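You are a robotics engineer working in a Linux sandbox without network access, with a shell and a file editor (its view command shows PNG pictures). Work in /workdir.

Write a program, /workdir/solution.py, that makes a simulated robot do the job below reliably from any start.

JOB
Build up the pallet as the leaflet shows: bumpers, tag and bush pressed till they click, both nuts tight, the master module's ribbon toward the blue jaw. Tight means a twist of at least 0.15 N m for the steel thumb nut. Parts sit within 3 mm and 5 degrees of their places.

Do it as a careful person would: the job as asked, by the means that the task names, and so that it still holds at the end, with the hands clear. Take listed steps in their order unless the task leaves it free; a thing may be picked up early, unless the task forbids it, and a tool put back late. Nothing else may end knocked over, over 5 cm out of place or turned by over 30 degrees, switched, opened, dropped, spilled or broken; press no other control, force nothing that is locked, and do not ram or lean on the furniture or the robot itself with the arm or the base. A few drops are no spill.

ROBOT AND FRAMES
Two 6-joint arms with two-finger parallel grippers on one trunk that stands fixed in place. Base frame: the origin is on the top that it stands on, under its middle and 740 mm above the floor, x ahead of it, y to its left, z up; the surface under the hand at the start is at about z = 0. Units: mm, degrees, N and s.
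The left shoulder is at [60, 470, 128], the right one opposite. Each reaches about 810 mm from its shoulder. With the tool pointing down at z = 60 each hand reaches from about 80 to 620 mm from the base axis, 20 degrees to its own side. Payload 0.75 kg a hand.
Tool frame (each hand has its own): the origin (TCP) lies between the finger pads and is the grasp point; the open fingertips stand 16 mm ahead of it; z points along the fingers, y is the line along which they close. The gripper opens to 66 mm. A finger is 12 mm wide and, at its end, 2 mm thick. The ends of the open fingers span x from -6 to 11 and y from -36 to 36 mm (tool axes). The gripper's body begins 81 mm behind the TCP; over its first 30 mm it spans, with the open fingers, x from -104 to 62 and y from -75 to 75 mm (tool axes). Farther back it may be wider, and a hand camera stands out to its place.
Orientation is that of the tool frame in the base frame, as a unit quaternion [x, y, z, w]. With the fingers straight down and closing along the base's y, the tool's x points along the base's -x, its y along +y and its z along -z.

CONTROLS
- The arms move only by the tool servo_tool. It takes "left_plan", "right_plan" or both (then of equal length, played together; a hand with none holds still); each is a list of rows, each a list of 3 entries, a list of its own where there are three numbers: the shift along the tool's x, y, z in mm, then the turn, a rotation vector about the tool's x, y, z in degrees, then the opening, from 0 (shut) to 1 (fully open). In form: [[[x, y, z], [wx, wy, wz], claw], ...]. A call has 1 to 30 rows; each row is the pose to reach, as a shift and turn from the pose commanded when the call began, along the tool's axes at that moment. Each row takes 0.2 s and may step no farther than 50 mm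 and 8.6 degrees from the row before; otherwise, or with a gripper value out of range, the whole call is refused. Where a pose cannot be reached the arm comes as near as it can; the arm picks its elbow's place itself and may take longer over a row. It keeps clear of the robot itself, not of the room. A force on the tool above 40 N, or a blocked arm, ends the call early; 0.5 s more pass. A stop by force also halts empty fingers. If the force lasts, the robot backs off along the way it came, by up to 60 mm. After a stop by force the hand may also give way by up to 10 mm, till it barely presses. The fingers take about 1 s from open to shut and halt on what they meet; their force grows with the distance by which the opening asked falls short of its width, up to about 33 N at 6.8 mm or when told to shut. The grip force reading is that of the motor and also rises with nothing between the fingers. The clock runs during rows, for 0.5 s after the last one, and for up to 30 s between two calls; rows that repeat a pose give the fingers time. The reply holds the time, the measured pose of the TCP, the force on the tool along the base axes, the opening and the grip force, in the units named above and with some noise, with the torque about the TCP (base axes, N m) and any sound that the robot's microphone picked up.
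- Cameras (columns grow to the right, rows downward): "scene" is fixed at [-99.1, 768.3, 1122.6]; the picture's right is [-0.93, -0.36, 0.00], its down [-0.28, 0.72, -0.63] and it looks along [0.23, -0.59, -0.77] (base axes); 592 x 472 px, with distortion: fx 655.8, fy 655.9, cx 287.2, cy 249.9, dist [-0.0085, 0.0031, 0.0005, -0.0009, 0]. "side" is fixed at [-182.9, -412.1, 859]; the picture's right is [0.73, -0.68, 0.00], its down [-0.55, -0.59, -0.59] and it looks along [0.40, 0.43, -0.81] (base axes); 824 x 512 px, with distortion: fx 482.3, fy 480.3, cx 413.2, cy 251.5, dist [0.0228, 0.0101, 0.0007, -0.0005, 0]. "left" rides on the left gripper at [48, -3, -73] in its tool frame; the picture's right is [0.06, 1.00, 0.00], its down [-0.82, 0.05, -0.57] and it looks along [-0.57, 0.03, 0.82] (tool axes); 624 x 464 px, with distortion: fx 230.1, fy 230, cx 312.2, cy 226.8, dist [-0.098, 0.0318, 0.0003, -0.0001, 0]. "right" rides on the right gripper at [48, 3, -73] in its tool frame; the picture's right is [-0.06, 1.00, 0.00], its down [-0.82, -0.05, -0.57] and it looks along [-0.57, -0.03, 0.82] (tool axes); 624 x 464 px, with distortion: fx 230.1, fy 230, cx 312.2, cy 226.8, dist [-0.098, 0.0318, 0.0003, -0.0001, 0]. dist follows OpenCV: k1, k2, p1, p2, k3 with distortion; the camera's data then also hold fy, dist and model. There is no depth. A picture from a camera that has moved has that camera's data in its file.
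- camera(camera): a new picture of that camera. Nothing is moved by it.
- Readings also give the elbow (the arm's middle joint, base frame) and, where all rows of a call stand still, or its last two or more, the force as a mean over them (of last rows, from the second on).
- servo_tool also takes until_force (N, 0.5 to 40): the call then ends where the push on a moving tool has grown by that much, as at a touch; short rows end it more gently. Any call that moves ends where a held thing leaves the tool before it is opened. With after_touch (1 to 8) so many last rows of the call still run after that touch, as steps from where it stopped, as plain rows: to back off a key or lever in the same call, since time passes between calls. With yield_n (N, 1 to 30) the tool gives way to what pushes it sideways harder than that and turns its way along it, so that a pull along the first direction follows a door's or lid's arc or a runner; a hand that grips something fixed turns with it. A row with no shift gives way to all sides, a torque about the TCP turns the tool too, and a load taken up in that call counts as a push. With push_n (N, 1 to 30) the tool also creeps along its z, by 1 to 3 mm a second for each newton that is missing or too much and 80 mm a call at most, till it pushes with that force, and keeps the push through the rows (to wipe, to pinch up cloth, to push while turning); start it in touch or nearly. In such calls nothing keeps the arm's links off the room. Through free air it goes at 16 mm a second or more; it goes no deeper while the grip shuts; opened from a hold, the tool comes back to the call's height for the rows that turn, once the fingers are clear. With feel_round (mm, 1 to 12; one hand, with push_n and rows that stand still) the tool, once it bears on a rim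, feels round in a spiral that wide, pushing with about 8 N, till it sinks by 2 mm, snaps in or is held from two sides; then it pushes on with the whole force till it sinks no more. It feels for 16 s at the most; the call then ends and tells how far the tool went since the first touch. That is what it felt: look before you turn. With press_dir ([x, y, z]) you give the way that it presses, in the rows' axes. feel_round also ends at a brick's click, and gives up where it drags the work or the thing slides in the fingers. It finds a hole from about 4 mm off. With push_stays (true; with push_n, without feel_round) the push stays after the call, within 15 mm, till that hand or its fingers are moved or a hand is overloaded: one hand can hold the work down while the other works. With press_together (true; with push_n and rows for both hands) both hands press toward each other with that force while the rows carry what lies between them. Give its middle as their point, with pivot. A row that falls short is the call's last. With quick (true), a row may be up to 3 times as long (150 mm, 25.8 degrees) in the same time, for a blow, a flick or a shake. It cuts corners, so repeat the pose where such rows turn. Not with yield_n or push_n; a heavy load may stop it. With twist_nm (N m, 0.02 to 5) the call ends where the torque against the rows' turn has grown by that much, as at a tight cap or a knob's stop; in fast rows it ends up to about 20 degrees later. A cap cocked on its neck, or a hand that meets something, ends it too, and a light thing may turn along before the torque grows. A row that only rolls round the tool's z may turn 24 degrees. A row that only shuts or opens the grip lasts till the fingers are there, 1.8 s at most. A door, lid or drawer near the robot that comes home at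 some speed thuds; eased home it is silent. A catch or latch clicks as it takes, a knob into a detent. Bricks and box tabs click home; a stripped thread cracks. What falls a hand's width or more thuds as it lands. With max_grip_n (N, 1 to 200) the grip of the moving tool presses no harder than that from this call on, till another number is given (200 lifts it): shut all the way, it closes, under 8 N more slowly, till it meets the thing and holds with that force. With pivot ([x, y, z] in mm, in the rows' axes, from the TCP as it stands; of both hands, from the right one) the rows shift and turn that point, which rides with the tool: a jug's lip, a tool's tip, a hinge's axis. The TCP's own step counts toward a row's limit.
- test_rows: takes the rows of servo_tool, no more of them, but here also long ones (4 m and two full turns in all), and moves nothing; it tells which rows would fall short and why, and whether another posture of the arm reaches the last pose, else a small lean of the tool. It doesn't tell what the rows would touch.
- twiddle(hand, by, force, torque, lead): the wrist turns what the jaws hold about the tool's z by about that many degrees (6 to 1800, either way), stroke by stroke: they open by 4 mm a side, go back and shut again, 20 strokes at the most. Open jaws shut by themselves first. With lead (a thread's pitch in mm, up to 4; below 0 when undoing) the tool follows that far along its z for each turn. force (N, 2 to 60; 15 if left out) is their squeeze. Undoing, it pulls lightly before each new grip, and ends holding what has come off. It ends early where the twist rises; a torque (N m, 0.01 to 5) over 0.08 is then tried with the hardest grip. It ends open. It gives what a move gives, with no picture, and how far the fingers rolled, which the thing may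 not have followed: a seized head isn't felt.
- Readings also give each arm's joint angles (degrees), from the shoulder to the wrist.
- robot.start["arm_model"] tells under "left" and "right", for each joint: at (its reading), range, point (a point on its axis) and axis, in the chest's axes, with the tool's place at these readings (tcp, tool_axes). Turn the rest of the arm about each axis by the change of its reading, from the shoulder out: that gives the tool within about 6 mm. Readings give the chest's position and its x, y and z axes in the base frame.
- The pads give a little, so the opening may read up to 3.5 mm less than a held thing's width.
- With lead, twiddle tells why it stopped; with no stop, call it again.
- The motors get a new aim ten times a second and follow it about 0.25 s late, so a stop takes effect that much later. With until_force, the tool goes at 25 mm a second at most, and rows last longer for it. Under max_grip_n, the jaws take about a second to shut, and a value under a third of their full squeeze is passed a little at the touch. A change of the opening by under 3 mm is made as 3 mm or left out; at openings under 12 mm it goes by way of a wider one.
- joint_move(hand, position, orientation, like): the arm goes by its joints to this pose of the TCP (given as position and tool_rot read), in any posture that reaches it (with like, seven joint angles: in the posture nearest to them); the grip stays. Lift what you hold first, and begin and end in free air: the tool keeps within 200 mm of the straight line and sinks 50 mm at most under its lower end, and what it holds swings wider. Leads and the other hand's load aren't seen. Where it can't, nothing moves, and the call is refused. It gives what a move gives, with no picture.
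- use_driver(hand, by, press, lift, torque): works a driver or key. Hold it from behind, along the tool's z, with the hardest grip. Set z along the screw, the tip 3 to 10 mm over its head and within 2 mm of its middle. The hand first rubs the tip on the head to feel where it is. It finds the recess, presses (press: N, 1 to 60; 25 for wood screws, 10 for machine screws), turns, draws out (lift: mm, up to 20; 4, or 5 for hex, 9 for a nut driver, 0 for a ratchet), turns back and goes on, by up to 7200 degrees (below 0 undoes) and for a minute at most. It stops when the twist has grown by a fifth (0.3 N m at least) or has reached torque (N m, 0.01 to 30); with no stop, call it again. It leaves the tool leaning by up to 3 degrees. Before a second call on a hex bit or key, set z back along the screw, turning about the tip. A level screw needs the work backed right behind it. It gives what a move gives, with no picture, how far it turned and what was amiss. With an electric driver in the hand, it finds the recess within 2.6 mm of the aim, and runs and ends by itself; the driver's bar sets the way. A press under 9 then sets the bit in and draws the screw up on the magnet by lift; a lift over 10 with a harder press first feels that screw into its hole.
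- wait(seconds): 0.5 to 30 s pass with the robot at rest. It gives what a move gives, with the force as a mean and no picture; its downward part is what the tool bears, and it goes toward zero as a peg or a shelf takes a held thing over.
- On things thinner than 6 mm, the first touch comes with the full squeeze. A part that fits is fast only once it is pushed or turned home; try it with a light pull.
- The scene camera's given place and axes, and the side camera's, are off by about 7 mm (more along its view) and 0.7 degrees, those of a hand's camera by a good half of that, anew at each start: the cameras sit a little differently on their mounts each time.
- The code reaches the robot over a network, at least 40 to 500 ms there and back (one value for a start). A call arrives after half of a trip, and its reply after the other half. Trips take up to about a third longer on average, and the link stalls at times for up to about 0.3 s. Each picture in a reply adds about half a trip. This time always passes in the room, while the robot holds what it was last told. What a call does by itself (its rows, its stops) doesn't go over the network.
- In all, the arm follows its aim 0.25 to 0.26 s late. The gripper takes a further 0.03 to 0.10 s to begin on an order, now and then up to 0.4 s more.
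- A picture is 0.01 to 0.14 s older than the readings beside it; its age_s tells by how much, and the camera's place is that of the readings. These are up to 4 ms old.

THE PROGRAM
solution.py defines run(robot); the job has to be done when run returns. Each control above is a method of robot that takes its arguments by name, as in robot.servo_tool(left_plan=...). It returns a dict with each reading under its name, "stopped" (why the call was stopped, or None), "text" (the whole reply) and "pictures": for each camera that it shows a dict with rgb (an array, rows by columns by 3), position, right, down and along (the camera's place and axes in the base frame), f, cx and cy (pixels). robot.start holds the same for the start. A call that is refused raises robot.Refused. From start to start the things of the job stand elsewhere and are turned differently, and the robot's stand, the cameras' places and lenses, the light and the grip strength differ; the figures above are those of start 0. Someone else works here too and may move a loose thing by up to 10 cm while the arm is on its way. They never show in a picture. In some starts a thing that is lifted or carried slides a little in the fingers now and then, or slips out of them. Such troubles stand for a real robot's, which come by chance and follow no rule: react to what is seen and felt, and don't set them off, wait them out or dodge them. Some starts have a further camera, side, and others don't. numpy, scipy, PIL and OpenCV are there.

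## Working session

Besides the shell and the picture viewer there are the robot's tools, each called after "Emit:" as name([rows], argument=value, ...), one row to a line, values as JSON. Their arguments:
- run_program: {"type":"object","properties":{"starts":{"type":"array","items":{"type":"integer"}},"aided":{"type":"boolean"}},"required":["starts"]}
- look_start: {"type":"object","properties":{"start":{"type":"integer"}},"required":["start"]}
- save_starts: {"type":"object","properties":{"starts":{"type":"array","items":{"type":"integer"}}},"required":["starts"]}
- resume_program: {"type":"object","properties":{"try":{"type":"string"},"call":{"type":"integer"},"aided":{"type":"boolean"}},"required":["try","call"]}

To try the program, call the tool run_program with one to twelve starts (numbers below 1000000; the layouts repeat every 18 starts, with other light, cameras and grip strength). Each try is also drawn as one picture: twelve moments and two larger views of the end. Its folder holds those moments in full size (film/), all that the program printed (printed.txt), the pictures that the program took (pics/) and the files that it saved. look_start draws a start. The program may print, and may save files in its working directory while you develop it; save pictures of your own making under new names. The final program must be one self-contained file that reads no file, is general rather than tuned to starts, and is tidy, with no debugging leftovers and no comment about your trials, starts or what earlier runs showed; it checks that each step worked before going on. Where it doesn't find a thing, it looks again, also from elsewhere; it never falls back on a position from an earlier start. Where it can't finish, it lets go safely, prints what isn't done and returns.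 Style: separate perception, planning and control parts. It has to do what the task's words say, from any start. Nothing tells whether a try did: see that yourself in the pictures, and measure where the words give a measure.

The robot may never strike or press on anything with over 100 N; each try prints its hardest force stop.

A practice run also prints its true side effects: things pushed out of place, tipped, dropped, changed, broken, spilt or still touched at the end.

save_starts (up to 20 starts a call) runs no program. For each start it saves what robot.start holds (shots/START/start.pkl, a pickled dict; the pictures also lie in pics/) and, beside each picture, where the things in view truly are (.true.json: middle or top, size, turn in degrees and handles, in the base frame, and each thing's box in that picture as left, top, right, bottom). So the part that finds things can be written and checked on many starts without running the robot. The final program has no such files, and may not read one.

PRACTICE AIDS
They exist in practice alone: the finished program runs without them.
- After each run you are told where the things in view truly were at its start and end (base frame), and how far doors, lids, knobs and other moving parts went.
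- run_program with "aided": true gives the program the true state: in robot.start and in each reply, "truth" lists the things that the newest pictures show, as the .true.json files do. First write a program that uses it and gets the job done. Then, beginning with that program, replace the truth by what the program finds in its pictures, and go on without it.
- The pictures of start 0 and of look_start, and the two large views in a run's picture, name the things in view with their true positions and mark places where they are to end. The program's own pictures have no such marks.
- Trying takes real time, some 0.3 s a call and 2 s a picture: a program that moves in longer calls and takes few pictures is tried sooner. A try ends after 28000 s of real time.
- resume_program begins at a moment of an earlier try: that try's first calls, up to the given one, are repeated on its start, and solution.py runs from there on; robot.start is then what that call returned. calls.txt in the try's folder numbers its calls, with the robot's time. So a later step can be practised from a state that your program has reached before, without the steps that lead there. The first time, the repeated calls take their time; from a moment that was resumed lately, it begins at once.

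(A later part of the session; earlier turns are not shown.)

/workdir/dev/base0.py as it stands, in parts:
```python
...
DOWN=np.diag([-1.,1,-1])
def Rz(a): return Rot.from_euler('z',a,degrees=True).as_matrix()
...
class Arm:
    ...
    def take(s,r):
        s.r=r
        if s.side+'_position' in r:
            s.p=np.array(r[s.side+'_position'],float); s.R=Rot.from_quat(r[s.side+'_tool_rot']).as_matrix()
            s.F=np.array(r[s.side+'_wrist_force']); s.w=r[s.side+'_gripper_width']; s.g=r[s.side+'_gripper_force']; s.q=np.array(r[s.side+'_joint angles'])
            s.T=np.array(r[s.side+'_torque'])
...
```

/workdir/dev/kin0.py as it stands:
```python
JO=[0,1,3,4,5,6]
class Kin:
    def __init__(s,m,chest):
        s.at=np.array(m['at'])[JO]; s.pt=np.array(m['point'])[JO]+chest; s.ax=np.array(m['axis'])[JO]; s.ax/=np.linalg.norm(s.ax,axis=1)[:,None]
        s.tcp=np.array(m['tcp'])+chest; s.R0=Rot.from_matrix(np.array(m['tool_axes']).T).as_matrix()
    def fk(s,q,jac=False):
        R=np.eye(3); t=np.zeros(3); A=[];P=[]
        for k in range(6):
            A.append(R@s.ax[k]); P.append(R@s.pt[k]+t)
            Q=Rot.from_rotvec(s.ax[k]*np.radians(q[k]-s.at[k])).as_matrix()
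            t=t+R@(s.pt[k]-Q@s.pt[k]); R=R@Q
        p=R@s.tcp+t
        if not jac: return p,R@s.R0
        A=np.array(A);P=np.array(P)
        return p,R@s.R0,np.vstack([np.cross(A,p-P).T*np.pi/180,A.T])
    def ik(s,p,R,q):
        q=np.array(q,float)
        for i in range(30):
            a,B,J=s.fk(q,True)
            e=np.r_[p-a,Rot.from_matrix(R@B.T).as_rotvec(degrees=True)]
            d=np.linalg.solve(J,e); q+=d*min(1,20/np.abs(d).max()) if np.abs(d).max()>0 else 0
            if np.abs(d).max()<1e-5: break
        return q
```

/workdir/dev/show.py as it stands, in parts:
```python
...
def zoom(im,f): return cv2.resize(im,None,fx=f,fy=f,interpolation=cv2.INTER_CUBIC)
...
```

View /tmp/a.png

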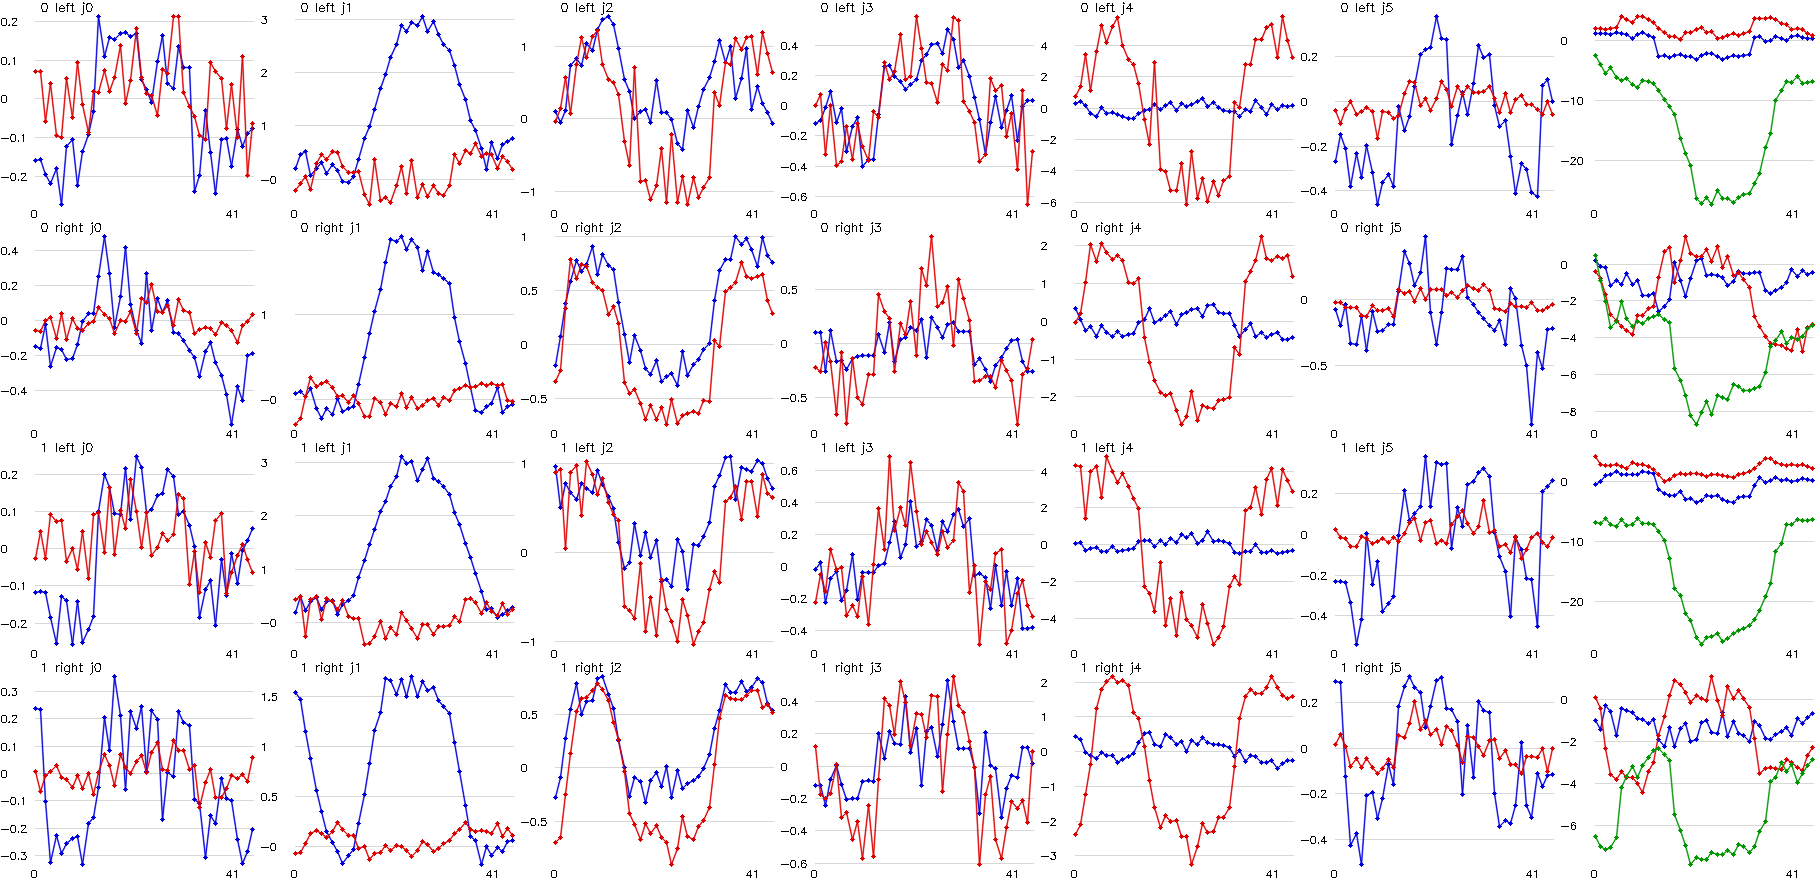

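```bash
mkdir -p /workdir/src; cd /workdir; cat > src/10_geometry.py <<'E'
import cv2
import numpy as np
from scipy.spatial import ConvexHull
from scipy.spatial.transform import Rotation

# ======================================================================================
# Geometry. A pose is a 4 x 4 matrix, a twist is (shift in mm, turn in degrees).
# ======================================================================================

RAD = np.pi / 180


def pose(position=(0, 0, 0), rotation=None):
    T = np.eye(4)
    T[:3, 3] = position
    if rotation is not None:
        T[:3, :3] = rotation
    return T


def turn(vector):
    return cv2.Rodrigues(np.asarray(vector, float) * RAD)[0]


def turn_vector(rotation):
    return Rotation.from_matrix(rotation).as_rotvec(degrees=True)


def flat_pose(x, y, z=0.0, yaw=0.0):
    return pose((x, y, z), turn((0, 0, yaw)))


def inverse(T):
    return pose(-T[:3, :3].T @ T[:3, 3], T[:3, :3].T)


def carry(T, points):
    return np.asarray(points, float) @ T[:3, :3].T + T[:3, 3]


def nudged(T, twist):
    """The pose shifted along and turned about its own axes."""
    return T @ pose(twist[:3], turn(twist[3:]))


def twist_between(A, B):
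    """The twist in A's axes that takes A to B."""
    D = inverse(A) @ B
    return np.r_[D[:3, 3], turn_vector(D[:3, :3])]


def cross_matrix(v):
    return np.array([[0, -v[2], v[1]], [v[2], 0, -v[0]], [-v[1], v[0], 0]])


def twist_map(T):
    """Takes a twist in T's own axes to the same motion in the axes that T is given in."""
    R = T[:3, :3]
    return np.block([[R, cross_matrix(T[:3, 3]) @ R * RAD], [np.zeros((3, 3)), R]])


def yaw_of(T):
    return np.arctan2(T[1, 0] - T[0, 1], T[0, 0] + T[1, 1]) / RAD


def tilt_of(T):
    return np.arccos(np.clip(T[2, 2], -1, 1)) / RAD


def wrap(angle, period=360.0):
    return (angle + period / 2) % period - period / 2


def norm(v):
    return float(np.linalg.norm(v))


class Shape:
    """A rigid thing: the edges that a camera can see of it and the solids that hide things."""

    def __init__(self):
        self.lines, self.circles, self.flanks = [], [], []
        self.drums, self.hulls = [], []

    def line(self, a, b):
        self.lines.append((np.array(a, float), np.array(b, float)))
        return self

    def circle(self, x, y, z, radius):
        self.circles.append((x, y, z, radius))
        return self

    def rectangle(self, x, y, z, length, width):
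        corners = [(x + i * length / 2, y + j * width / 2, z)
                   for i, j in ((-1, -1), (1, -1), (1, 1), (-1, 1))]
        for k in range(4):
            self.line(corners[k], corners[(k + 1) % 4])
        return self

    def hull(self, points):
        self.hulls.append(np.unique(ConvexHull(points).equations.round(6), axis=0))
        return self

    def drum(self, x, y, bottom, top, radius, edges="top side foot"):
        self.drums.append((x, y, bottom, top, radius))
        if "top" in edges:
            self.circle(x, y, top, radius)
        if "foot" in edges:
            self.circle(x, y, bottom, radius)
        if "side" in edges:
            self.flanks.append((x, y, bottom, top, radius))
        return self

    def block(self, x, y, bottom, top, length, width, edges="top side foot"):
        plan = [(x + i * length / 2, y + j * width / 2) for i in (-1, 1) for j in (-1, 1)]
        self.hull([(a, b, z) for a, b in plan for z in (bottom, top)])
        if "top" in edges:
            self.rectangle(x, y, top, length, width)
        if "foot" in edges:
            self.rectangle(x, y, bottom, length, width)
        if "side" in edges:
            for a, b in plan:
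                self.line((a, b, bottom), (a, b, top))
        return self

    def edge_points(self, eye, pitch):
        """Points on the edges, `pitch` radians apart as seen from `eye`, with their tangents
        and the number of their edge."""
        lines = list(self.lines)
        for x, y, bottom, top, radius in self.flanks:
            reach = np.hypot(eye[0] - x, eye[1] - y)
            if reach > 1.2 * radius:
                bearing, spread = np.arctan2(eye[1] - y, eye[0] - x), np.arccos(radius / reach)
                for angle in (bearing - spread, bearing + spread):
                    a, b = x + radius * np.cos(angle), y + radius * np.sin(angle)
                    lines.append((np.array([a, b, bottom]), np.array([a, b, top])))
        points, tangents = [], []
        for a, b in lines:
            sight = (a + b) / 2 - eye
            count = int(norm(np.cross(b - a, sight)) / (sight @ sight) / pitch)
            share = np.arange(1, count) / max(count, 1)
            points.append(a + share[:, None] * (b - a))
            tangents.append(np.tile((b - a) / norm(b - a), (len(share), 1)))
        for x, y, z, radius in self.circles:
            count = max(8, int(2 * np.pi * radius / norm(eye - (x, y, z)) / pitch))
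            angle = np.arange(count) * 2 * np.pi / count
            spokes = np.c_[np.cos(angle), np.sin(angle), np.zeros(count)]
            points.append(spokes * radius + (x, y, z))
            tangents.append(np.cross((0, 0, 1), spokes))
        numbers = np.repeat(np.arange(len(points)), [len(p) for p in points])
        return np.vstack(points), np.vstack(tangents), numbers

    def hides(self, points, eye, margin):
        """Whether the solids, grown by `margin`, lie between each point and the eye."""
        ray = eye - points
        ray = np.where(np.abs(ray) < 1e-9, 1e-9, ray)
        hidden = np.zeros(len(points), bool)
        for x, y, bottom, top, radius in self.drums:
            offset = points[:, :2] - (x, y)
            a, b = (ray[:, :2] ** 2).sum(1), (offset * ray[:, :2]).sum(1)
            square = b * b - a * ((offset ** 2).sum(1) - (radius + margin) ** 2)
            root = np.sqrt(np.maximum(square, 0))
            ends = (np.array([[bottom - margin], [top + margin]]) - points[:, 2]) / ray[:, 2]
            enter = np.maximum.reduce([(-b - root) / a, ends.min(0), np.zeros(len(a))])
            leave = np.minimum.reduce([(-b + root) / a, ends.max(0), np.ones(len(a))])
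            hidden |= enter < leave
        for planes in self.hulls:
            rate = ray @ planes[:, :3].T
            rate = np.where(np.abs(rate) < 1e-9, 1e-9, rate)
            meet = (margin - planes[:, 3] - points @ planes[:, :3].T) / rate
            enter = np.where(rate < 0, meet, 0).max(1).clip(0, None)
            leave = np.where(rate > 0, meet, 1).min(1).clip(None, 1)
            hidden |= enter < leave
        return hidden
E
cat > src/30_edges.py <<'E'


# ======================================================================================
# Perception: pictures, and fitting shapes to their edges
# ======================================================================================

class Picture:
    """A picture with its lens. Camera axes: x to the right, y down, z along the view."""

    def __init__(self, data):
        self.rgb = np.asarray(data["rgb"])[:, :, :3]
        self.smooth = cv2.GaussianBlur(self.rgb.astype(np.float32), (0, 0), 0.6)
        self.height, self.width = self.rgb.shape[:2]
        self.focal = np.array([data["f"], data.get("fy", data["f"])], float)
        self.centre = np.array([data["cx"], data["cy"]], float)
        self.dist = np.array(data.get("dist", np.zeros(5)), float)
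        axes = np.array([data["right"], data["down"], data["along"]], float).T
        self.given = pose(data["position"], Rotation.from_matrix(axes).as_matrix())

    def project(self, points):
        depth = np.maximum(points[:, 2], 1e-3)
        x, y = points[:, 0] / depth, points[:, 1] / depth
        k1, k2, p1, p2, k3 = self.dist
        r2 = x * x + y * y
        gain = 1 + np.minimum(r2, 4) * (k1 + np.minimum(r2, 4) * (k2 + np.minimum(r2, 4) * k3))
        return np.c_[x * gain + 2 * p1 * x * y + p2 * (r2 + 2 * x * x),
                     y * gain + p1 * (r2 + 2 * y * y) + 2 * p2 * x * y] * self.focal + self.centre

    def inside(self, pixels, border=3):
        return ((pixels > border) & (pixels < (self.width - 1 - border,
                                               self.height - 1 - border))).all(1)

    def rays(self, pixels):
        lens = np.array([[self.focal[0], 0, self.centre[0]], [0, self.focal[1], self.centre[1]],
                         [0, 0, 1]])
        pixels = np.asarray(pixels, float).reshape(-1, 1, 2)
        criteria = (cv2.TERM_CRITERIA_COUNT, 30, 0)
        flat = cv2.undistortPointsIter(pixels, lens, self.dist, None, None, criteria)[:, 0]
        return np.c_[flat, np.ones(len(flat))]

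    def colours(self, pixels):
        """The colours at a 2-D array of pixel places."""
        return cv2.remap(self.smooth, pixels.astype(np.float32), None, cv2.INTER_CUBIC,
                         borderMode=cv2.BORDER_REPLICATE)


class Outline:
    """The visible edge points of a shape, each with the picture's contrast across it."""

    STEP = 0.5

    def __init__(self, picture, shape, placed, others, reach, spacing=2.5):
        eye = inverse(placed)[:3, 3]
        points, tangents, numbers = shape.edge_points(eye, spacing / picture.focal[0])
        seen = carry(placed, points)
        keep = (seen[:, 2] > 15) & picture.inside(picture.project(seen))
        keep &= ~shape.hides(points, eye, -0.12)
        for other, where, margin in others:
            back = inverse(where)
            keep[keep] = ~other.hides(carry(back, seen[keep]), back[:3, 3], margin)
        self.points, self.numbers, seen = points[keep], numbers[keep], seen[keep]
        self.count = len(seen)
        if not self.count:
            return
        self.pixels = picture.project(seen)
        rates = np.stack([(picture.project(seen + 0.01 * axis) - self.pixels) * 100
                          for axis in placed[:3, :3].T], axis=2)
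        along = np.einsum("nij,nj->ni", rates, tangents[keep])
        along /= np.linalg.norm(along, axis=1, keepdims=True) + 1e-9
        self.normals = np.c_[along[:, 1], -along[:, 0]]
        by_shift = np.einsum("ni,nij->nj", self.normals, rates)
        self.jacobian = np.c_[by_shift, np.cross(self.points, by_shift) * RAD]
        self.half = int(reach / self.STEP) + 2
        offsets = np.arange(-self.half - 1, self.half + 2) * self.STEP
        grid = self.pixels[:, None] + offsets[None, :, None] * self.normals[:, None]
        profile = sum(picture.colours(grid + s * along[:, None]) for s in (-0.9, 0, 0.9)) / 3
        self.slope = profile[:, 2:] - profile[:, :-2]
        self.contrast = np.linalg.norm(self.slope, axis=2)

    def peaks(self):
        """Offsets and strengths of the contrast's maxima; the strength is 0 elsewhere."""
        left, mid, right = self.contrast[:, :-2], self.contrast[:, 1:-1], self.contrast[:, 2:]
        found = (mid > left) & (mid >= right)
        fine = 0.5 * (left - right) / np.minimum(left - 2 * mid + right, -1e-6)
        offsets = (np.arange(1 - self.half, self.half) + np.where(found, fine, 0)) * self.STEP
        return offsets, np.where(found, mid, 0)

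    def matches(self, expected, width):
        """For each point the edge that best fits its expected offset, and a weight for it."""
        offsets, strength = self.peaks()
        merit = strength * np.exp(-0.5 * ((offsets - expected[:, None]) / (1.5 * width)) ** 2)
        pick = np.arange(self.count), merit.argmax(1)
        offset, strength = offsets[pick], strength[pick]
        weight = strength ** 4 / (strength ** 4 + 9.0 ** 4)
        return offset, weight / (1 + ((offset - expected) / width) ** 2) ** 2
E
cat > dev/load.py <<'E'
import glob,pickle,sys,os,json,time
for f in sorted(glob.glob('/workdir/src/[0-8]*.py')): exec(compile(open(f).read(),f,'exec'))
exec(open('/workdir/dev/show.py').read())
np.set_printoptions(precision=2,suppress=True,linewidth=200)
def draw(pic,outs,f=2,crop=None):
    im=zoom(pic.rgb,f).copy()
    for o in outs:
        if not o.count: continue
        off,w=o.matches(np.zeros(o.count),0.8)
        for p,ww in zip(o.pixels,w):
            cv2.circle(im,tuple(np.round(((p+.5)*f-.5)*8).astype(int)),6,(0,255,0) if ww>.4 else (255,0,0),-1,cv2.LINE_AA,3)
    if crop is not None: im=im[int(crop[1]*f):int(crop[3]*f),int(crop[0]*f):int(crop[2]*f)]
    return im
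E
cat dev/base0.py dev/kin0.py > solution.py; cat >> solution.py <<'E'
def run(robot):
    log=[]
    c={0:(255,-22),1:(262,40)}[0 if abs(robot.start['left_position'][0]-348.4)<1 else 1]
    arms={h:Arm(robot,h) for h in ('left','right')}
    for side,sg in (('left',1),('right',-1)):
        A=arms[side]; K=Kin(robot.start['arm_model'][side],np.array([0,0,128.]))
        def snap(name):
            pic=A.pic(); log.append(dict(name=name,side=side,p=A.p,R=A.R,q=A.q,cp=A.cp,cR=A.cR,pic=pic,w=A.w,F=A.F,T=A.T))
        def go(p,yaw,tilt=(0,0,0),claw=None):
            A.go(p,Rot.from_rotvec(tilt,degrees=True).as_matrix()@Rz(yaw)@DOWN,claw=claw,hold=2)
        if side=='left':
            B=arms['right']; B.go([280,-330,220.],DOWN)
        go([c[0],c[1]+sg*300,170],0); 
        go([c[0],c[1]+sg*300,130],0); snap('tray')
        go([c[0],c[1]+sg*300,130],70); snap('tray')
        go([c[0],c[1]+sg*300,70],-70); snap('tray')
        go([c[0],c[1]+sg*300,70],0); snap('tray')
        go([c[0],c[1]+sg*140,130],0); snap('between')
        for cl in (0.75,0.5,0.3,0.0):
            A.go(A.cp,claw=cl,hold=5); snap('fingers')
        go([c[0]+20,c[1],130],0,claw=1); snap('pallet')
        for yaw in (-90,90): go([c[0],c[1],130],yaw); snap('pallet')
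        for t in ((15,0,0),(-15,0,0),(0,15,0),(0,-15,0)): go([c[0]+20,c[1],110],0,t); snap('pallet')
        for d in ((50,50),(50,-50)): go([c[0]+d[0],c[1]+d[1],85],0); snap('pallet')
        go([c[0]+20,c[1],90],0); snap('small')
        for d in ((4,0,0),(-8,0,0),(4,6,0),(0,-12,0),(0,6,30),(0,0,-30)):
            A.go(A.cp+d,hold=0); snap('small')
        A.take(robot.wait(seconds=5)); snap('small')
        go([280,sg*330,220],0)
    pickle.dump(log,open('log.pkl','wb'))
E
```

```text
(no output)
```

Emit:
run_program(starts=[0,1])

```text
start 0: the program ran to its end; ended at 142 s after 109 calls; force stops 0; side effects: none; picture: runs/006_start0/film.png
truly, at the start (base frame, mm): switch target middle [201.0, -188.0, 10.0], turned 17.0 degrees; spacer pillar middle [269.0, 376.0, 14.0], turned -70.0 degrees; spacer pillar middle [249.0, -346.0, 14.0], turned -73.0 degrees; nest plate middle [352.0, 331.0, 13.0], turned -70.0 degrees; nest insert middle [269.0, -183.0, 11.0], turned -73.0 degrees; jaw block middle [290.0, -249.0, 15.0], turned -73.0 degrees; master module middle [310.0, -313.0, 18.0], turned 107.0 degrees; lens sleeve middle [313.0, 254.0, 16.0], turned -70.0 degrees; corner bumper middle [208.0, 354.0, 11.0], turned -70.0 degrees; corner bumper middle [187.0, -365.0, 11.0], turned -73.0 degrees; corner bumper middle [228.0, 299.0, 11.0], turned -70.0 degrees; corner bumper middle [170.0, -309.0, 11.0], turned -73.0 degrees; steel thumb nut middle [289.0, 320.0, 12.0], turned -70.0 degrees; steel thumb nut middle [232.0, -288.0, 12.0], turned -73.0 degrees; data tag middle [249.0, 241.0, 11.0], turned -70.0 degrees; sleeve bush middle [152.0, -250.0, 11.0], turned -73.0 degrees
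truly, at the end (base frame, mm): switch target middle [201.0, -188.0, 10.0], turned 17.0 degrees; spacer pillar middle [269.0, 376.0, 14.0], turned -70.0 degrees; spacer pillar middle [249.0, -346.0, 14.0], turned -73.0 degrees; nest plate middle [352.0, 331.0, 13.0], turned -70.0 degrees; nest insert middle [269.0, -183.0, 11.0], turned -73.0 degrees; jaw block middle [290.0, -249.0, 15.0], turned -73.0 degrees; master module middle [310.0, -313.0, 18.0], turned 107.0 degrees; lens sleeve middle [313.0, 254.0, 16.0], turned -70.0 degrees; corner bumper middle [208.0, 354.0, 11.0], turned -70.0 degrees; corner bumper middle [187.0, -365.0, 11.0], turned -73.0 degrees; corner bumper middle [228.0, 299.0, 11.0], turned -70.0 degrees; corner bumper middle [170.0, -309.0, 11.0], turned -73.0 degrees; steel thumb nut middle [289.0, 320.0, 12.0], turned -70.0 degrees; steel thumb nut middle [232.0, -288.0, 12.0], turned -73.0 degrees; data tag middle [249.0, 241.0, 11.0], turned -70.0 degrees; sleeve bush middle [152.0, -250.0, 11.0], turned -73.0 degrees

start 1: the program ran to its end; ended at 137 s after 109 calls; force stops 0; side effects: none; picture: runs/006_start1/film.png
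truly, at the start (base frame, mm): switch target middle [217.0, -113.0, 10.0], turned 13.0 degrees; spacer pillar middle [289.0, 414.0, 14.0], turned -92.0 degrees; spacer pillar middle [253.0, -274.0, 14.0], turned -77.0 degrees; nest plate middle [350.0, 342.0, 13.0], turned -92.0 degrees; nest insert middle [286.0, -113.0, 11.0], turned -77.0 degrees; jaw block middle [301.0, -182.0, 15.0], turned -77.0 degrees; master module middle [316.0, -247.0, 18.0], turned 103.0 degrees; lens sleeve middle [285.0, 284.0, 16.0], turned -92.0 degrees; corner bumper middle [224.0, 416.0, 11.0], turned -92.0 degrees; corner bumper middle [190.0, -288.0, 11.0], turned -77.0 degrees; corner bumper middle [222.0, 358.0, 11.0], turned -92.0 degrees; corner bumper middle [177.0, -232.0, 11.0], turned -77.0 degrees; steel thumb nut middle [287.0, 354.0, 12.0], turned -92.0 degrees; steel thumb nut middle [240.0, -216.0, 12.0], turned -77.0 degrees; data tag middle [220.0, 296.0, 11.0], turned -92.0 degrees; sleeve bush middle [164.0, -171.0, 11.0], turned -77.0 degrees
truly, at the end (base frame, mm): switch target middle [217.0, -113.0, 10.0], turned 13.0 degrees; spacer pillar middle [289.0, 414.0, 14.0], turned -92.0 degrees; spacer pillar middle [279.0, -227.0, 14.0], turned -48.0 degrees; nest plate middle [350.0, 342.0, 13.0], turned -92.0 degrees; nest insert middle [286.0, -113.0, 11.0], turned -77.0 degrees; jaw block middle [301.0, -182.0, 15.0], turned -77.0 degrees; master module middle [316.0, -247.0, 18.0], turned 103.0 degrees; lens sleeve middle [285.0, 284.0, 16.0], turned -92.0 degrees; corner bumper middle [224.0, 416.0, 11.0], turned -92.0 degrees; corner bumper middle [190.0, -288.0, 11.0], turned -77.0 degrees; corner bumper middle [222.0, 358.0, 11.0], turned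 -92.0 degrees; corner bumper middle [177.0, -232.0, 11.0], turned -77.0 degrees; steel thumb nut middle [287.0, 354.0, 12.0], turned -92.0 degrees; steel thumb nut middle [240.0, -216.0, 12.0], turned -77.0 degrees; data tag middle [220.0, 296.0, 11.0], turned -92.0 degrees; sleeve bush middle [164.0, -171.0, 11.0], turned -77.0 degrees
```

```bash
cd /workdir; python3 - <<'E'
exec(open('dev/load.py').read())
log=pickle.load(open('runs/006_start0/log.pkl','rb'))
l=[x for x in log if x['name'] in('between','fingers') and x['side']=='left']
print([x['w'] for x in l])
g=lambda im:(255*(im/255.)**0.6).astype(np.uint8)
grid([zoom(g(x['pic']['rgb'][140:]),1.5) for x in (l[0],l[2],l[3],l[4])],2,'/tmp/a.png')
E
```

```text
[66.0, 49.9, 32.9, 20.1, 0.0]
```

View /tmp/a.png

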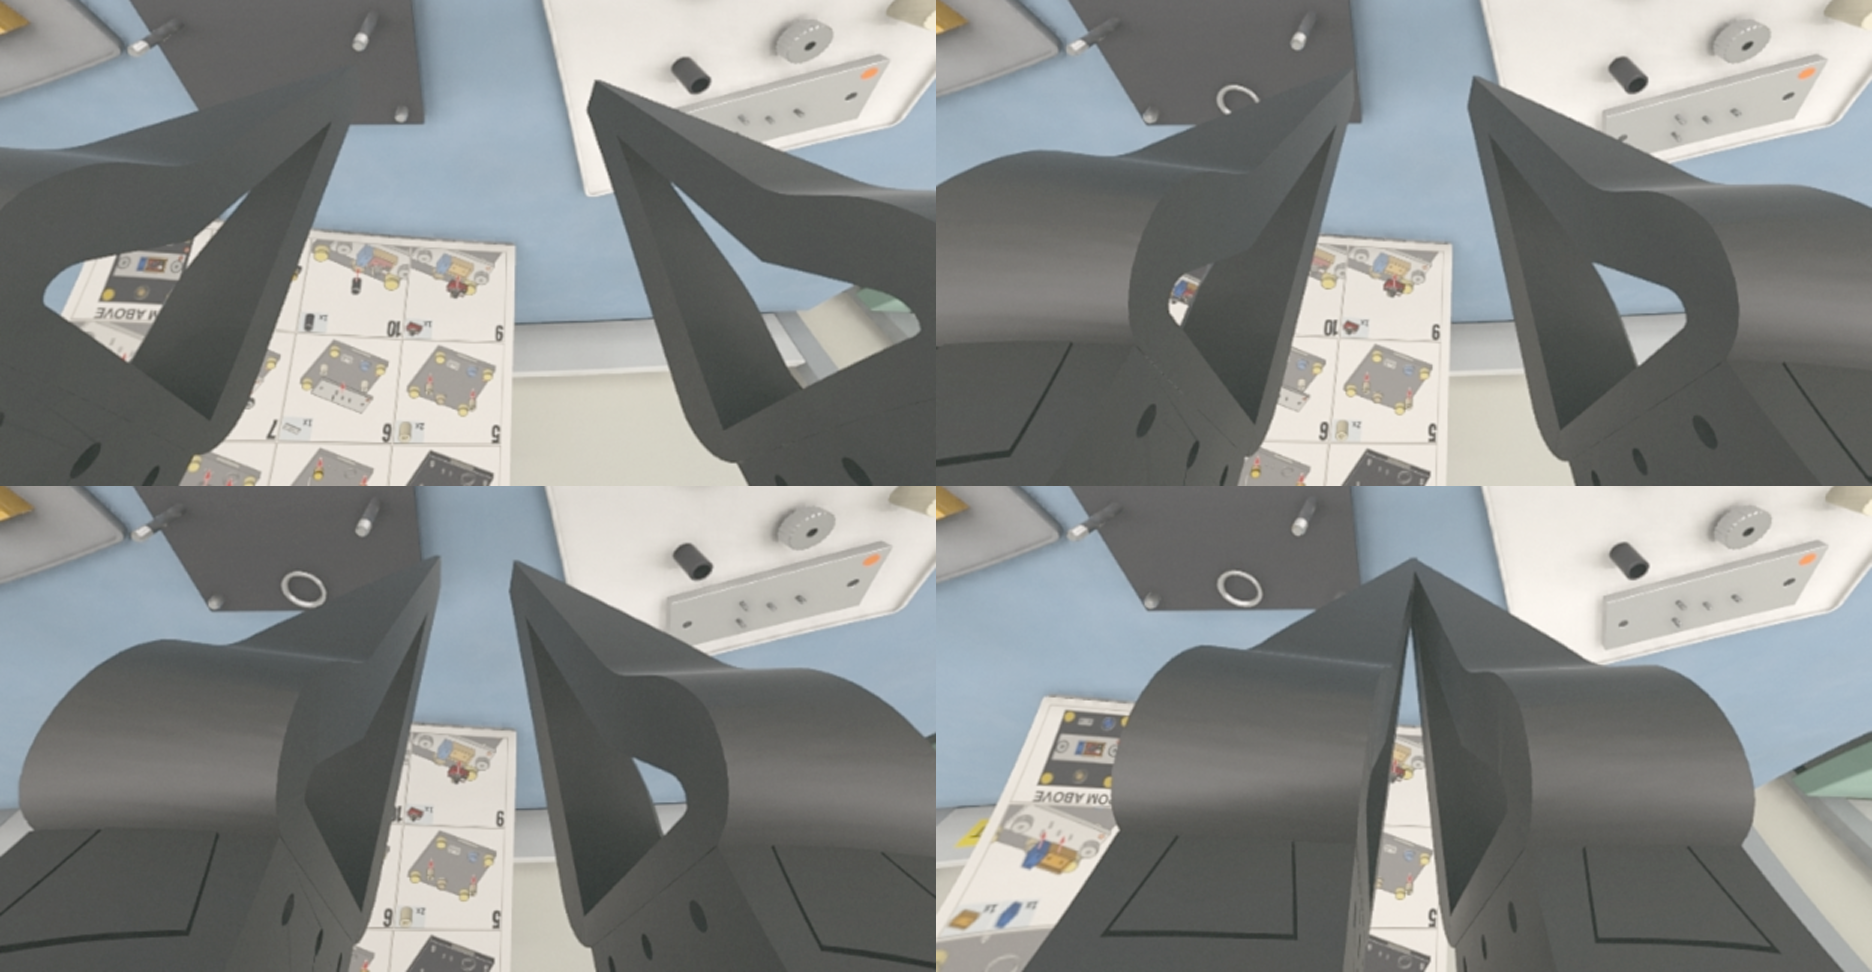

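```bash
cd /workdir; cat > dev/finger_fit.py <<'E'
exec(open('dev/load.py').read())
from scipy.optimize import least_squares
log=pickle.load(open('runs/006_start0/log.pkl','rb'))
l=[x for x in log if x['name'] in('between','fingers') and x['side']=='left']
l=[l[0],l[2],l[3],l[4]]
pts=[[(600,80),(587,113),(872,186),(690,420)],[(1476,76),(1468,106),(1697,184),(1545,430)],[(516,561),(510,591),(740,669),(572,915)],[(1415,558),(1412,590),(1603,664),(1444,920)]]
def tool(x): return pose(x['p'],x['R'])
pic=Picture(l[0]['pic']); M=inverse(tool(l[0]))@pic.given
print(M)
for j in range(4):
    U=np.array([((pts[k][j][0]-936*(k%2)+.5)/1.5-.5,(pts[k][j][1]-486*(k//2)+.5)/1.5-.5+140) for k in range(4)])
    f=lambda x:(pic.project(carry(inverse(M),[x+np.array([0,a['w']/2,0]) for a in l]))-U).ravel()
    s=least_squares(f,np.array([0,0,0.])); print(j,s.x,s.fun)
for st in range(18):
    s=pickle.load(open(f'shots/{st}/start.pkl','rb'))
    out=[]
    for h in ('left','right'):
        T=pose(s[h+'_position'],Rotation.from_quat(s[h+'_tool_rot']).as_matrix()); p=Picture(s['pictures'][h]); m=inverse(T)@p.given
        out+=[m[:3,3],turn_vector(m[:3,:3]),p.dist[:2]*100,p.centre]
    if st<6: print(*out)
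E
python3 dev/finger_fit.py
```

```text
[[  0.06  -0.82  -0.57  48.11]
 [  1.     0.05   0.04  -2.79]
 [ -0.    -0.57   0.82 -73.67]
 [  0.     0.     0.     1.  ]]
0 [8.65 2.37 9.58] [-0.1  -0.09  0.05  0.03  0.25 -0.25 -0.21  0.31]
1 [-2.72  2.46 12.23] [ 0.01 -1.8   0.    0.84  0.17  0.73 -0.18  0.19]
2 [ 16.78  27.71 -38.74] [-1.19  0.58  6.06 -0.73 -5.69 -0.91  0.93  1.06]
3 [-26.28   9.36 -57.29] [ 2.26  4.88 -3.15 -1.22 -2.04 -0.31  2.91 -3.53]
[ 48.28  -2.41 -73.65] [-28.01 -26.38  83.56] [-9.8   3.18] [312.2 226.8] [ 46.74   2.42 -72.54] [-26.88 -28.45  90.13] [-9.8   3.18] [312.2 226.8]
[ 48.29  -3.16 -73.55] [-27.97 -26.43  83.66] [-9.8   3.18] [312.2 226.8] [ 46.93   3.21 -72.75] [-26.75 -28.57  90.22] [-9.8   3.18] [312.2 226.8]
[ 47.87  -3.17 -73.07] [-28.08 -26.5   83.57] [-9.8   3.18] [312.2 226.8] [ 47.54   3.36 -72.74] [-26.87 -28.51  90.22] [-9.8   3.18] [312.2 226.8]
[ 47.89  -3.05 -73.84] [-28.07 -26.5   83.64] [-9.8   3.18] [312.2 226.8] [ 47.18   3.82 -72.88] [-26.85 -28.6   90.2 ] [-9.8   3.18] [312.2 226.8]
[ 47.74  -3.42 -73.48] [-28.   -26.44  83.63] [-9.8   3.18] [312.2 226.8] [ 47.58   3.81 -72.54] [-26.92 -28.46  90.15] [-9.8   3.18] [312.2 226.8]
[ 47.94  -3.51 -73.86] [-28.14 -26.49  83.56] [-9.8   3.18] [312.2 226.8] [ 47.62   3.66 -72.85] [-26.97 -28.54  90.26] [-9.8   3.18] [312.2 226.8]
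```

```bash
cd /workdir; sed -i 's/        self.points, self.numbers, seen = points\[keep\], numbers\[keep\], seen\[keep\]/        self.keep = keep\n&/' src/30_edges.py
cat > dev/ba.py <<'E'
def bundle(items,params,sig,poses,priors,iters,build,verbose=True,sb=0.15):
    """items: list of (picture, pose_index, fn(shapes)->(shape, local pose, others)); params dict; poses: list of camera<-object poses; priors: list of (pose, info) or None"""
    names=list(params); x0=np.array([params[k] for k in names],float); x=x0.copy(); n=len(x)
    for reach,width in iters:
        N=n+1+6*len(poses); H=np.zeros((N,N)); g=np.zeros(N); outs=[]; tot=cnt=0
        S=build(dict(zip(names,x))); Sd=[build(dict(zip(names,x+1e-4*np.eye(n)[k]))) for k in range(n)]
        for pic,pi,fn in items:
            shape,loc,others=fn(S,poses[pi]); T=poses[pi]@loc
            o=Outline(pic,shape,T,others,reach); outs.append(o)
            if o.count<3: continue
            off,w=o.matches(np.zeros(o.count),width)
            J=np.zeros((o.count,n+7)); eye=inverse(T)[:3,3]
            for k in range(n):
                sh2,loc2,_=fn(Sd[k],poses[pi])
                P=sh2.edge_points(eye,2.5/pic.focal[0])[0]
                if len(P)==len(o.keep): J[:,k]=((pic.project(carry(poses[pi]@loc2,P[o.keep]))-o.pixels)*o.normals).sum(1)/1e-4
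            idx=np.clip(np.round(off/o.STEP).astype(int)+o.half,0,2*o.half)
            J[:,n]=-np.sign(o.slope[np.arange(o.count),idx].sum(1))*0   # bias toward the dark side
            J[:,n+1:]=o.jacobian@twist_map(inverse(loc))
            cols=np.r_[np.arange(n+1),n+1+6*pi+np.arange(6)]
            tot+=(w*off**2).sum(); cnt+=w.sum(); w=w/0.25**2
            h=J.T@(w[:,None]*J); b=J.T@(w*off)
            G=(o.numbers[:,None]==np.unique(o.numbers)[None])*w[:,None]; A=J.T@G; d=G.sum(0)+1/sb**2
            h-=(A/d)@A.T; b-=(A/d)@(G.T@off)
            H[np.ix_(cols,cols)]+=h; g[cols]+=b
        sg=np.array([sig.get(k,sig['*']) for k in names])
        H[np.arange(n),np.arange(n)]+=1/sg**2; g[:n]+=(x0-x)/sg**2; H[n,n]+=1
        for i,pr in enumerate(priors):
            c=slice(n+1+6*i,n+7+6*i)
            if pr is None: H[c,c]+=np.eye(6)*1e-3
            else: H[c,c]+=pr[1]; g[c]+=pr[1]@twist_between(poses[i],pr[0])
        d=np.linalg.solve(H,g); x+=d[:n]
        for i in range(len(poses)): poses[i]=nudged(poses[i],d[n+1+6*i:n+7+6*i])
        if verbose: print(f'rms {np.sqrt(tot/cnt):.3f} n {cnt:.0f}',end='; ')
    sd=np.sqrt(np.diag(np.linalg.inv(H)))
    if verbose: print('\n'+', '.join(f'{k}={v:.2f}±{s:.2f}' for k,v,s in zip(names,x,sd)))
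    return dict(zip(names,x)),poses,outs
E
cat > dev/finger_fit.py <<'E'
exec(open('dev/load.py').read()); exec(open('dev/ba.py').read())
MOUNT={'left':pose((48,-3,-73.4),turn((-28.05,-26.45,83.6))),'right':pose((47.4,3,-72.8),turn((-26.87,-28.5,90.2)))}
def fingers(p,w):
    s=Shape()
    for sg in (1,-1):
        Y=lambda x,y,z:(x,sg*(w/2+y),z)
        s.line(Y(p['xo'],p['yo'],16),Y(p['xo']+p['ax'],p['yo']+p['ay'],16-36))
        s.line(Y(6,p['y0'],16),Y(-6,p['y0'],16))
        s.line(Y(-6+p['xi'],p['y0'],16),Y(-6+p['xi']+p['cx'],p['y0']+p['cy'],16-55))
    return s
P=dict(xo=6,yo=1.3,ax=5.5,ay=19,y0=0,xi=0,cx=-19,cy=5.5)
sig={'*':3,'xo':.01}
items=[];poses=[];priors=[];tags=[]
def coarse(pic,w,T):
    best=None
    o=Outline(pic,fingers(P,w),T,[],30)
    D=np.stack(np.meshgrid(*[np.arange(-9,9.1,.6)]*3),-1).reshape(-1,3)
    c=np.minimum(cv2.GaussianBlur(o.contrast,(9,1),1.5),25)
    idx=np.clip(np.round(D@o.jacobian[:,:3].T/o.STEP).astype(int)+o.half,0,2*o.half)
    sc=c[np.arange(o.count),idx].mean(1)-0.01*(D**2).sum(1)
    return nudged(T,np.r_[D[sc.argmax()],0,0,0])
info=np.diag([1/3**2]*3+[1/.4**2]*3)
for st in (0,1):
    log=pickle.load(open(f'runs/006_start{st}/log.pkl','rb'))
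    for h in ('left','right'):
        l=[x for x in log if x['name'] in('tray','between','fingers') and x['side']==h]
        T=inverse(MOUNT[h]); priors.append((T,twist_map(T).T@info@twist_map(T))); T=coarse(Picture(l[0]['pic']),66,T); poses.append(coarse(Picture(l[0]['pic']),66,T)); tags.append((st,h))
        for x in l[:-1]: items.append((Picture(x['pic']),len(poses)-1,lambda S,T,w=x['w']:(fingers(S,w),np.eye(4),[])))
for st in range(2,18):
    s=pickle.load(open(f'shots/{st}/start.pkl','rb'))
    for h in ('left','right'):
        pic=Picture(s['pictures'][h]); T=inverse(MOUNT[h]); priors.append((T,twist_map(T).T@info@twist_map(T))); T=coarse(pic,66,T); poses.append(coarse(pic,66,T)); tags.append((st,h))
        items.append((pic,len(poses)-1,lambda S,T:(fingers(S,66),np.eye(4),[])))
P,poses,outs=bundle(items,P,sig,poses,priors,[(8,4),(8,3),(5,2),(4,1),(3,.7),(3,.5),(3,.5),(3,.5)],lambda p:p)
E=np.array([twist_between(MOUNT[h],inverse(T)) for (st,h),T in zip(tags,poses)])
print(E[:8]); print(E.mean(0),E.std(0))
pickle.dump(dict(zip(tags,[inverse(T) for T in poses])),open('dev/mounts.pkl','wb'))
grid([draw(items[k][0],[outs[k]],2,(150,150,474,330)) for k in (0,6,7,15,40,47)],3,'/tmp/a.png')
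E
python3 dev/finger_fit.py
```

```text
rms 0.883 n 10684; rms 0.310 n 11217; rms 0.210 n 11192; rms 0.147 n 10864; rms 0.126 n 10570; rms 0.113 n 10131; rms 0.112 n 10132; rms 0.112 n 10129; 
xo=6.00±0.01, yo=2.02±0.18, ax=7.20±0.06, ay=15.77±0.16, y0=-0.08±0.02, xi=2.21±0.06, cx=-20.18±0.09, cy=5.68±0.03
[[-2.24 -0.84  3.57  0.13  0.27 -0.05]
 [-1.5  -1.13  2.18 -0.12  0.2   0.25]
 [ 1.42  1.92 -2.03 -0.82  0.03 -0.04]
 [ 0.92  4.18  0.63 -0.29 -0.25 -0.01]
 [-1.    3.41  4.81 -0.26  0.42  0.12]
 [-0.77 -4.25 11.37 -0.16 -0.29 -0.27]
 [-3.51  2.12 -3.14 -0.11  0.01  0.41]
 [-3.39  6.67  6.31 -0.08 -0.26  0.46]]
[-0.47  1.78  2.46 -0.05  0.03  0.05] [2.36 2.33 4.82 0.25 0.28 0.28]
```

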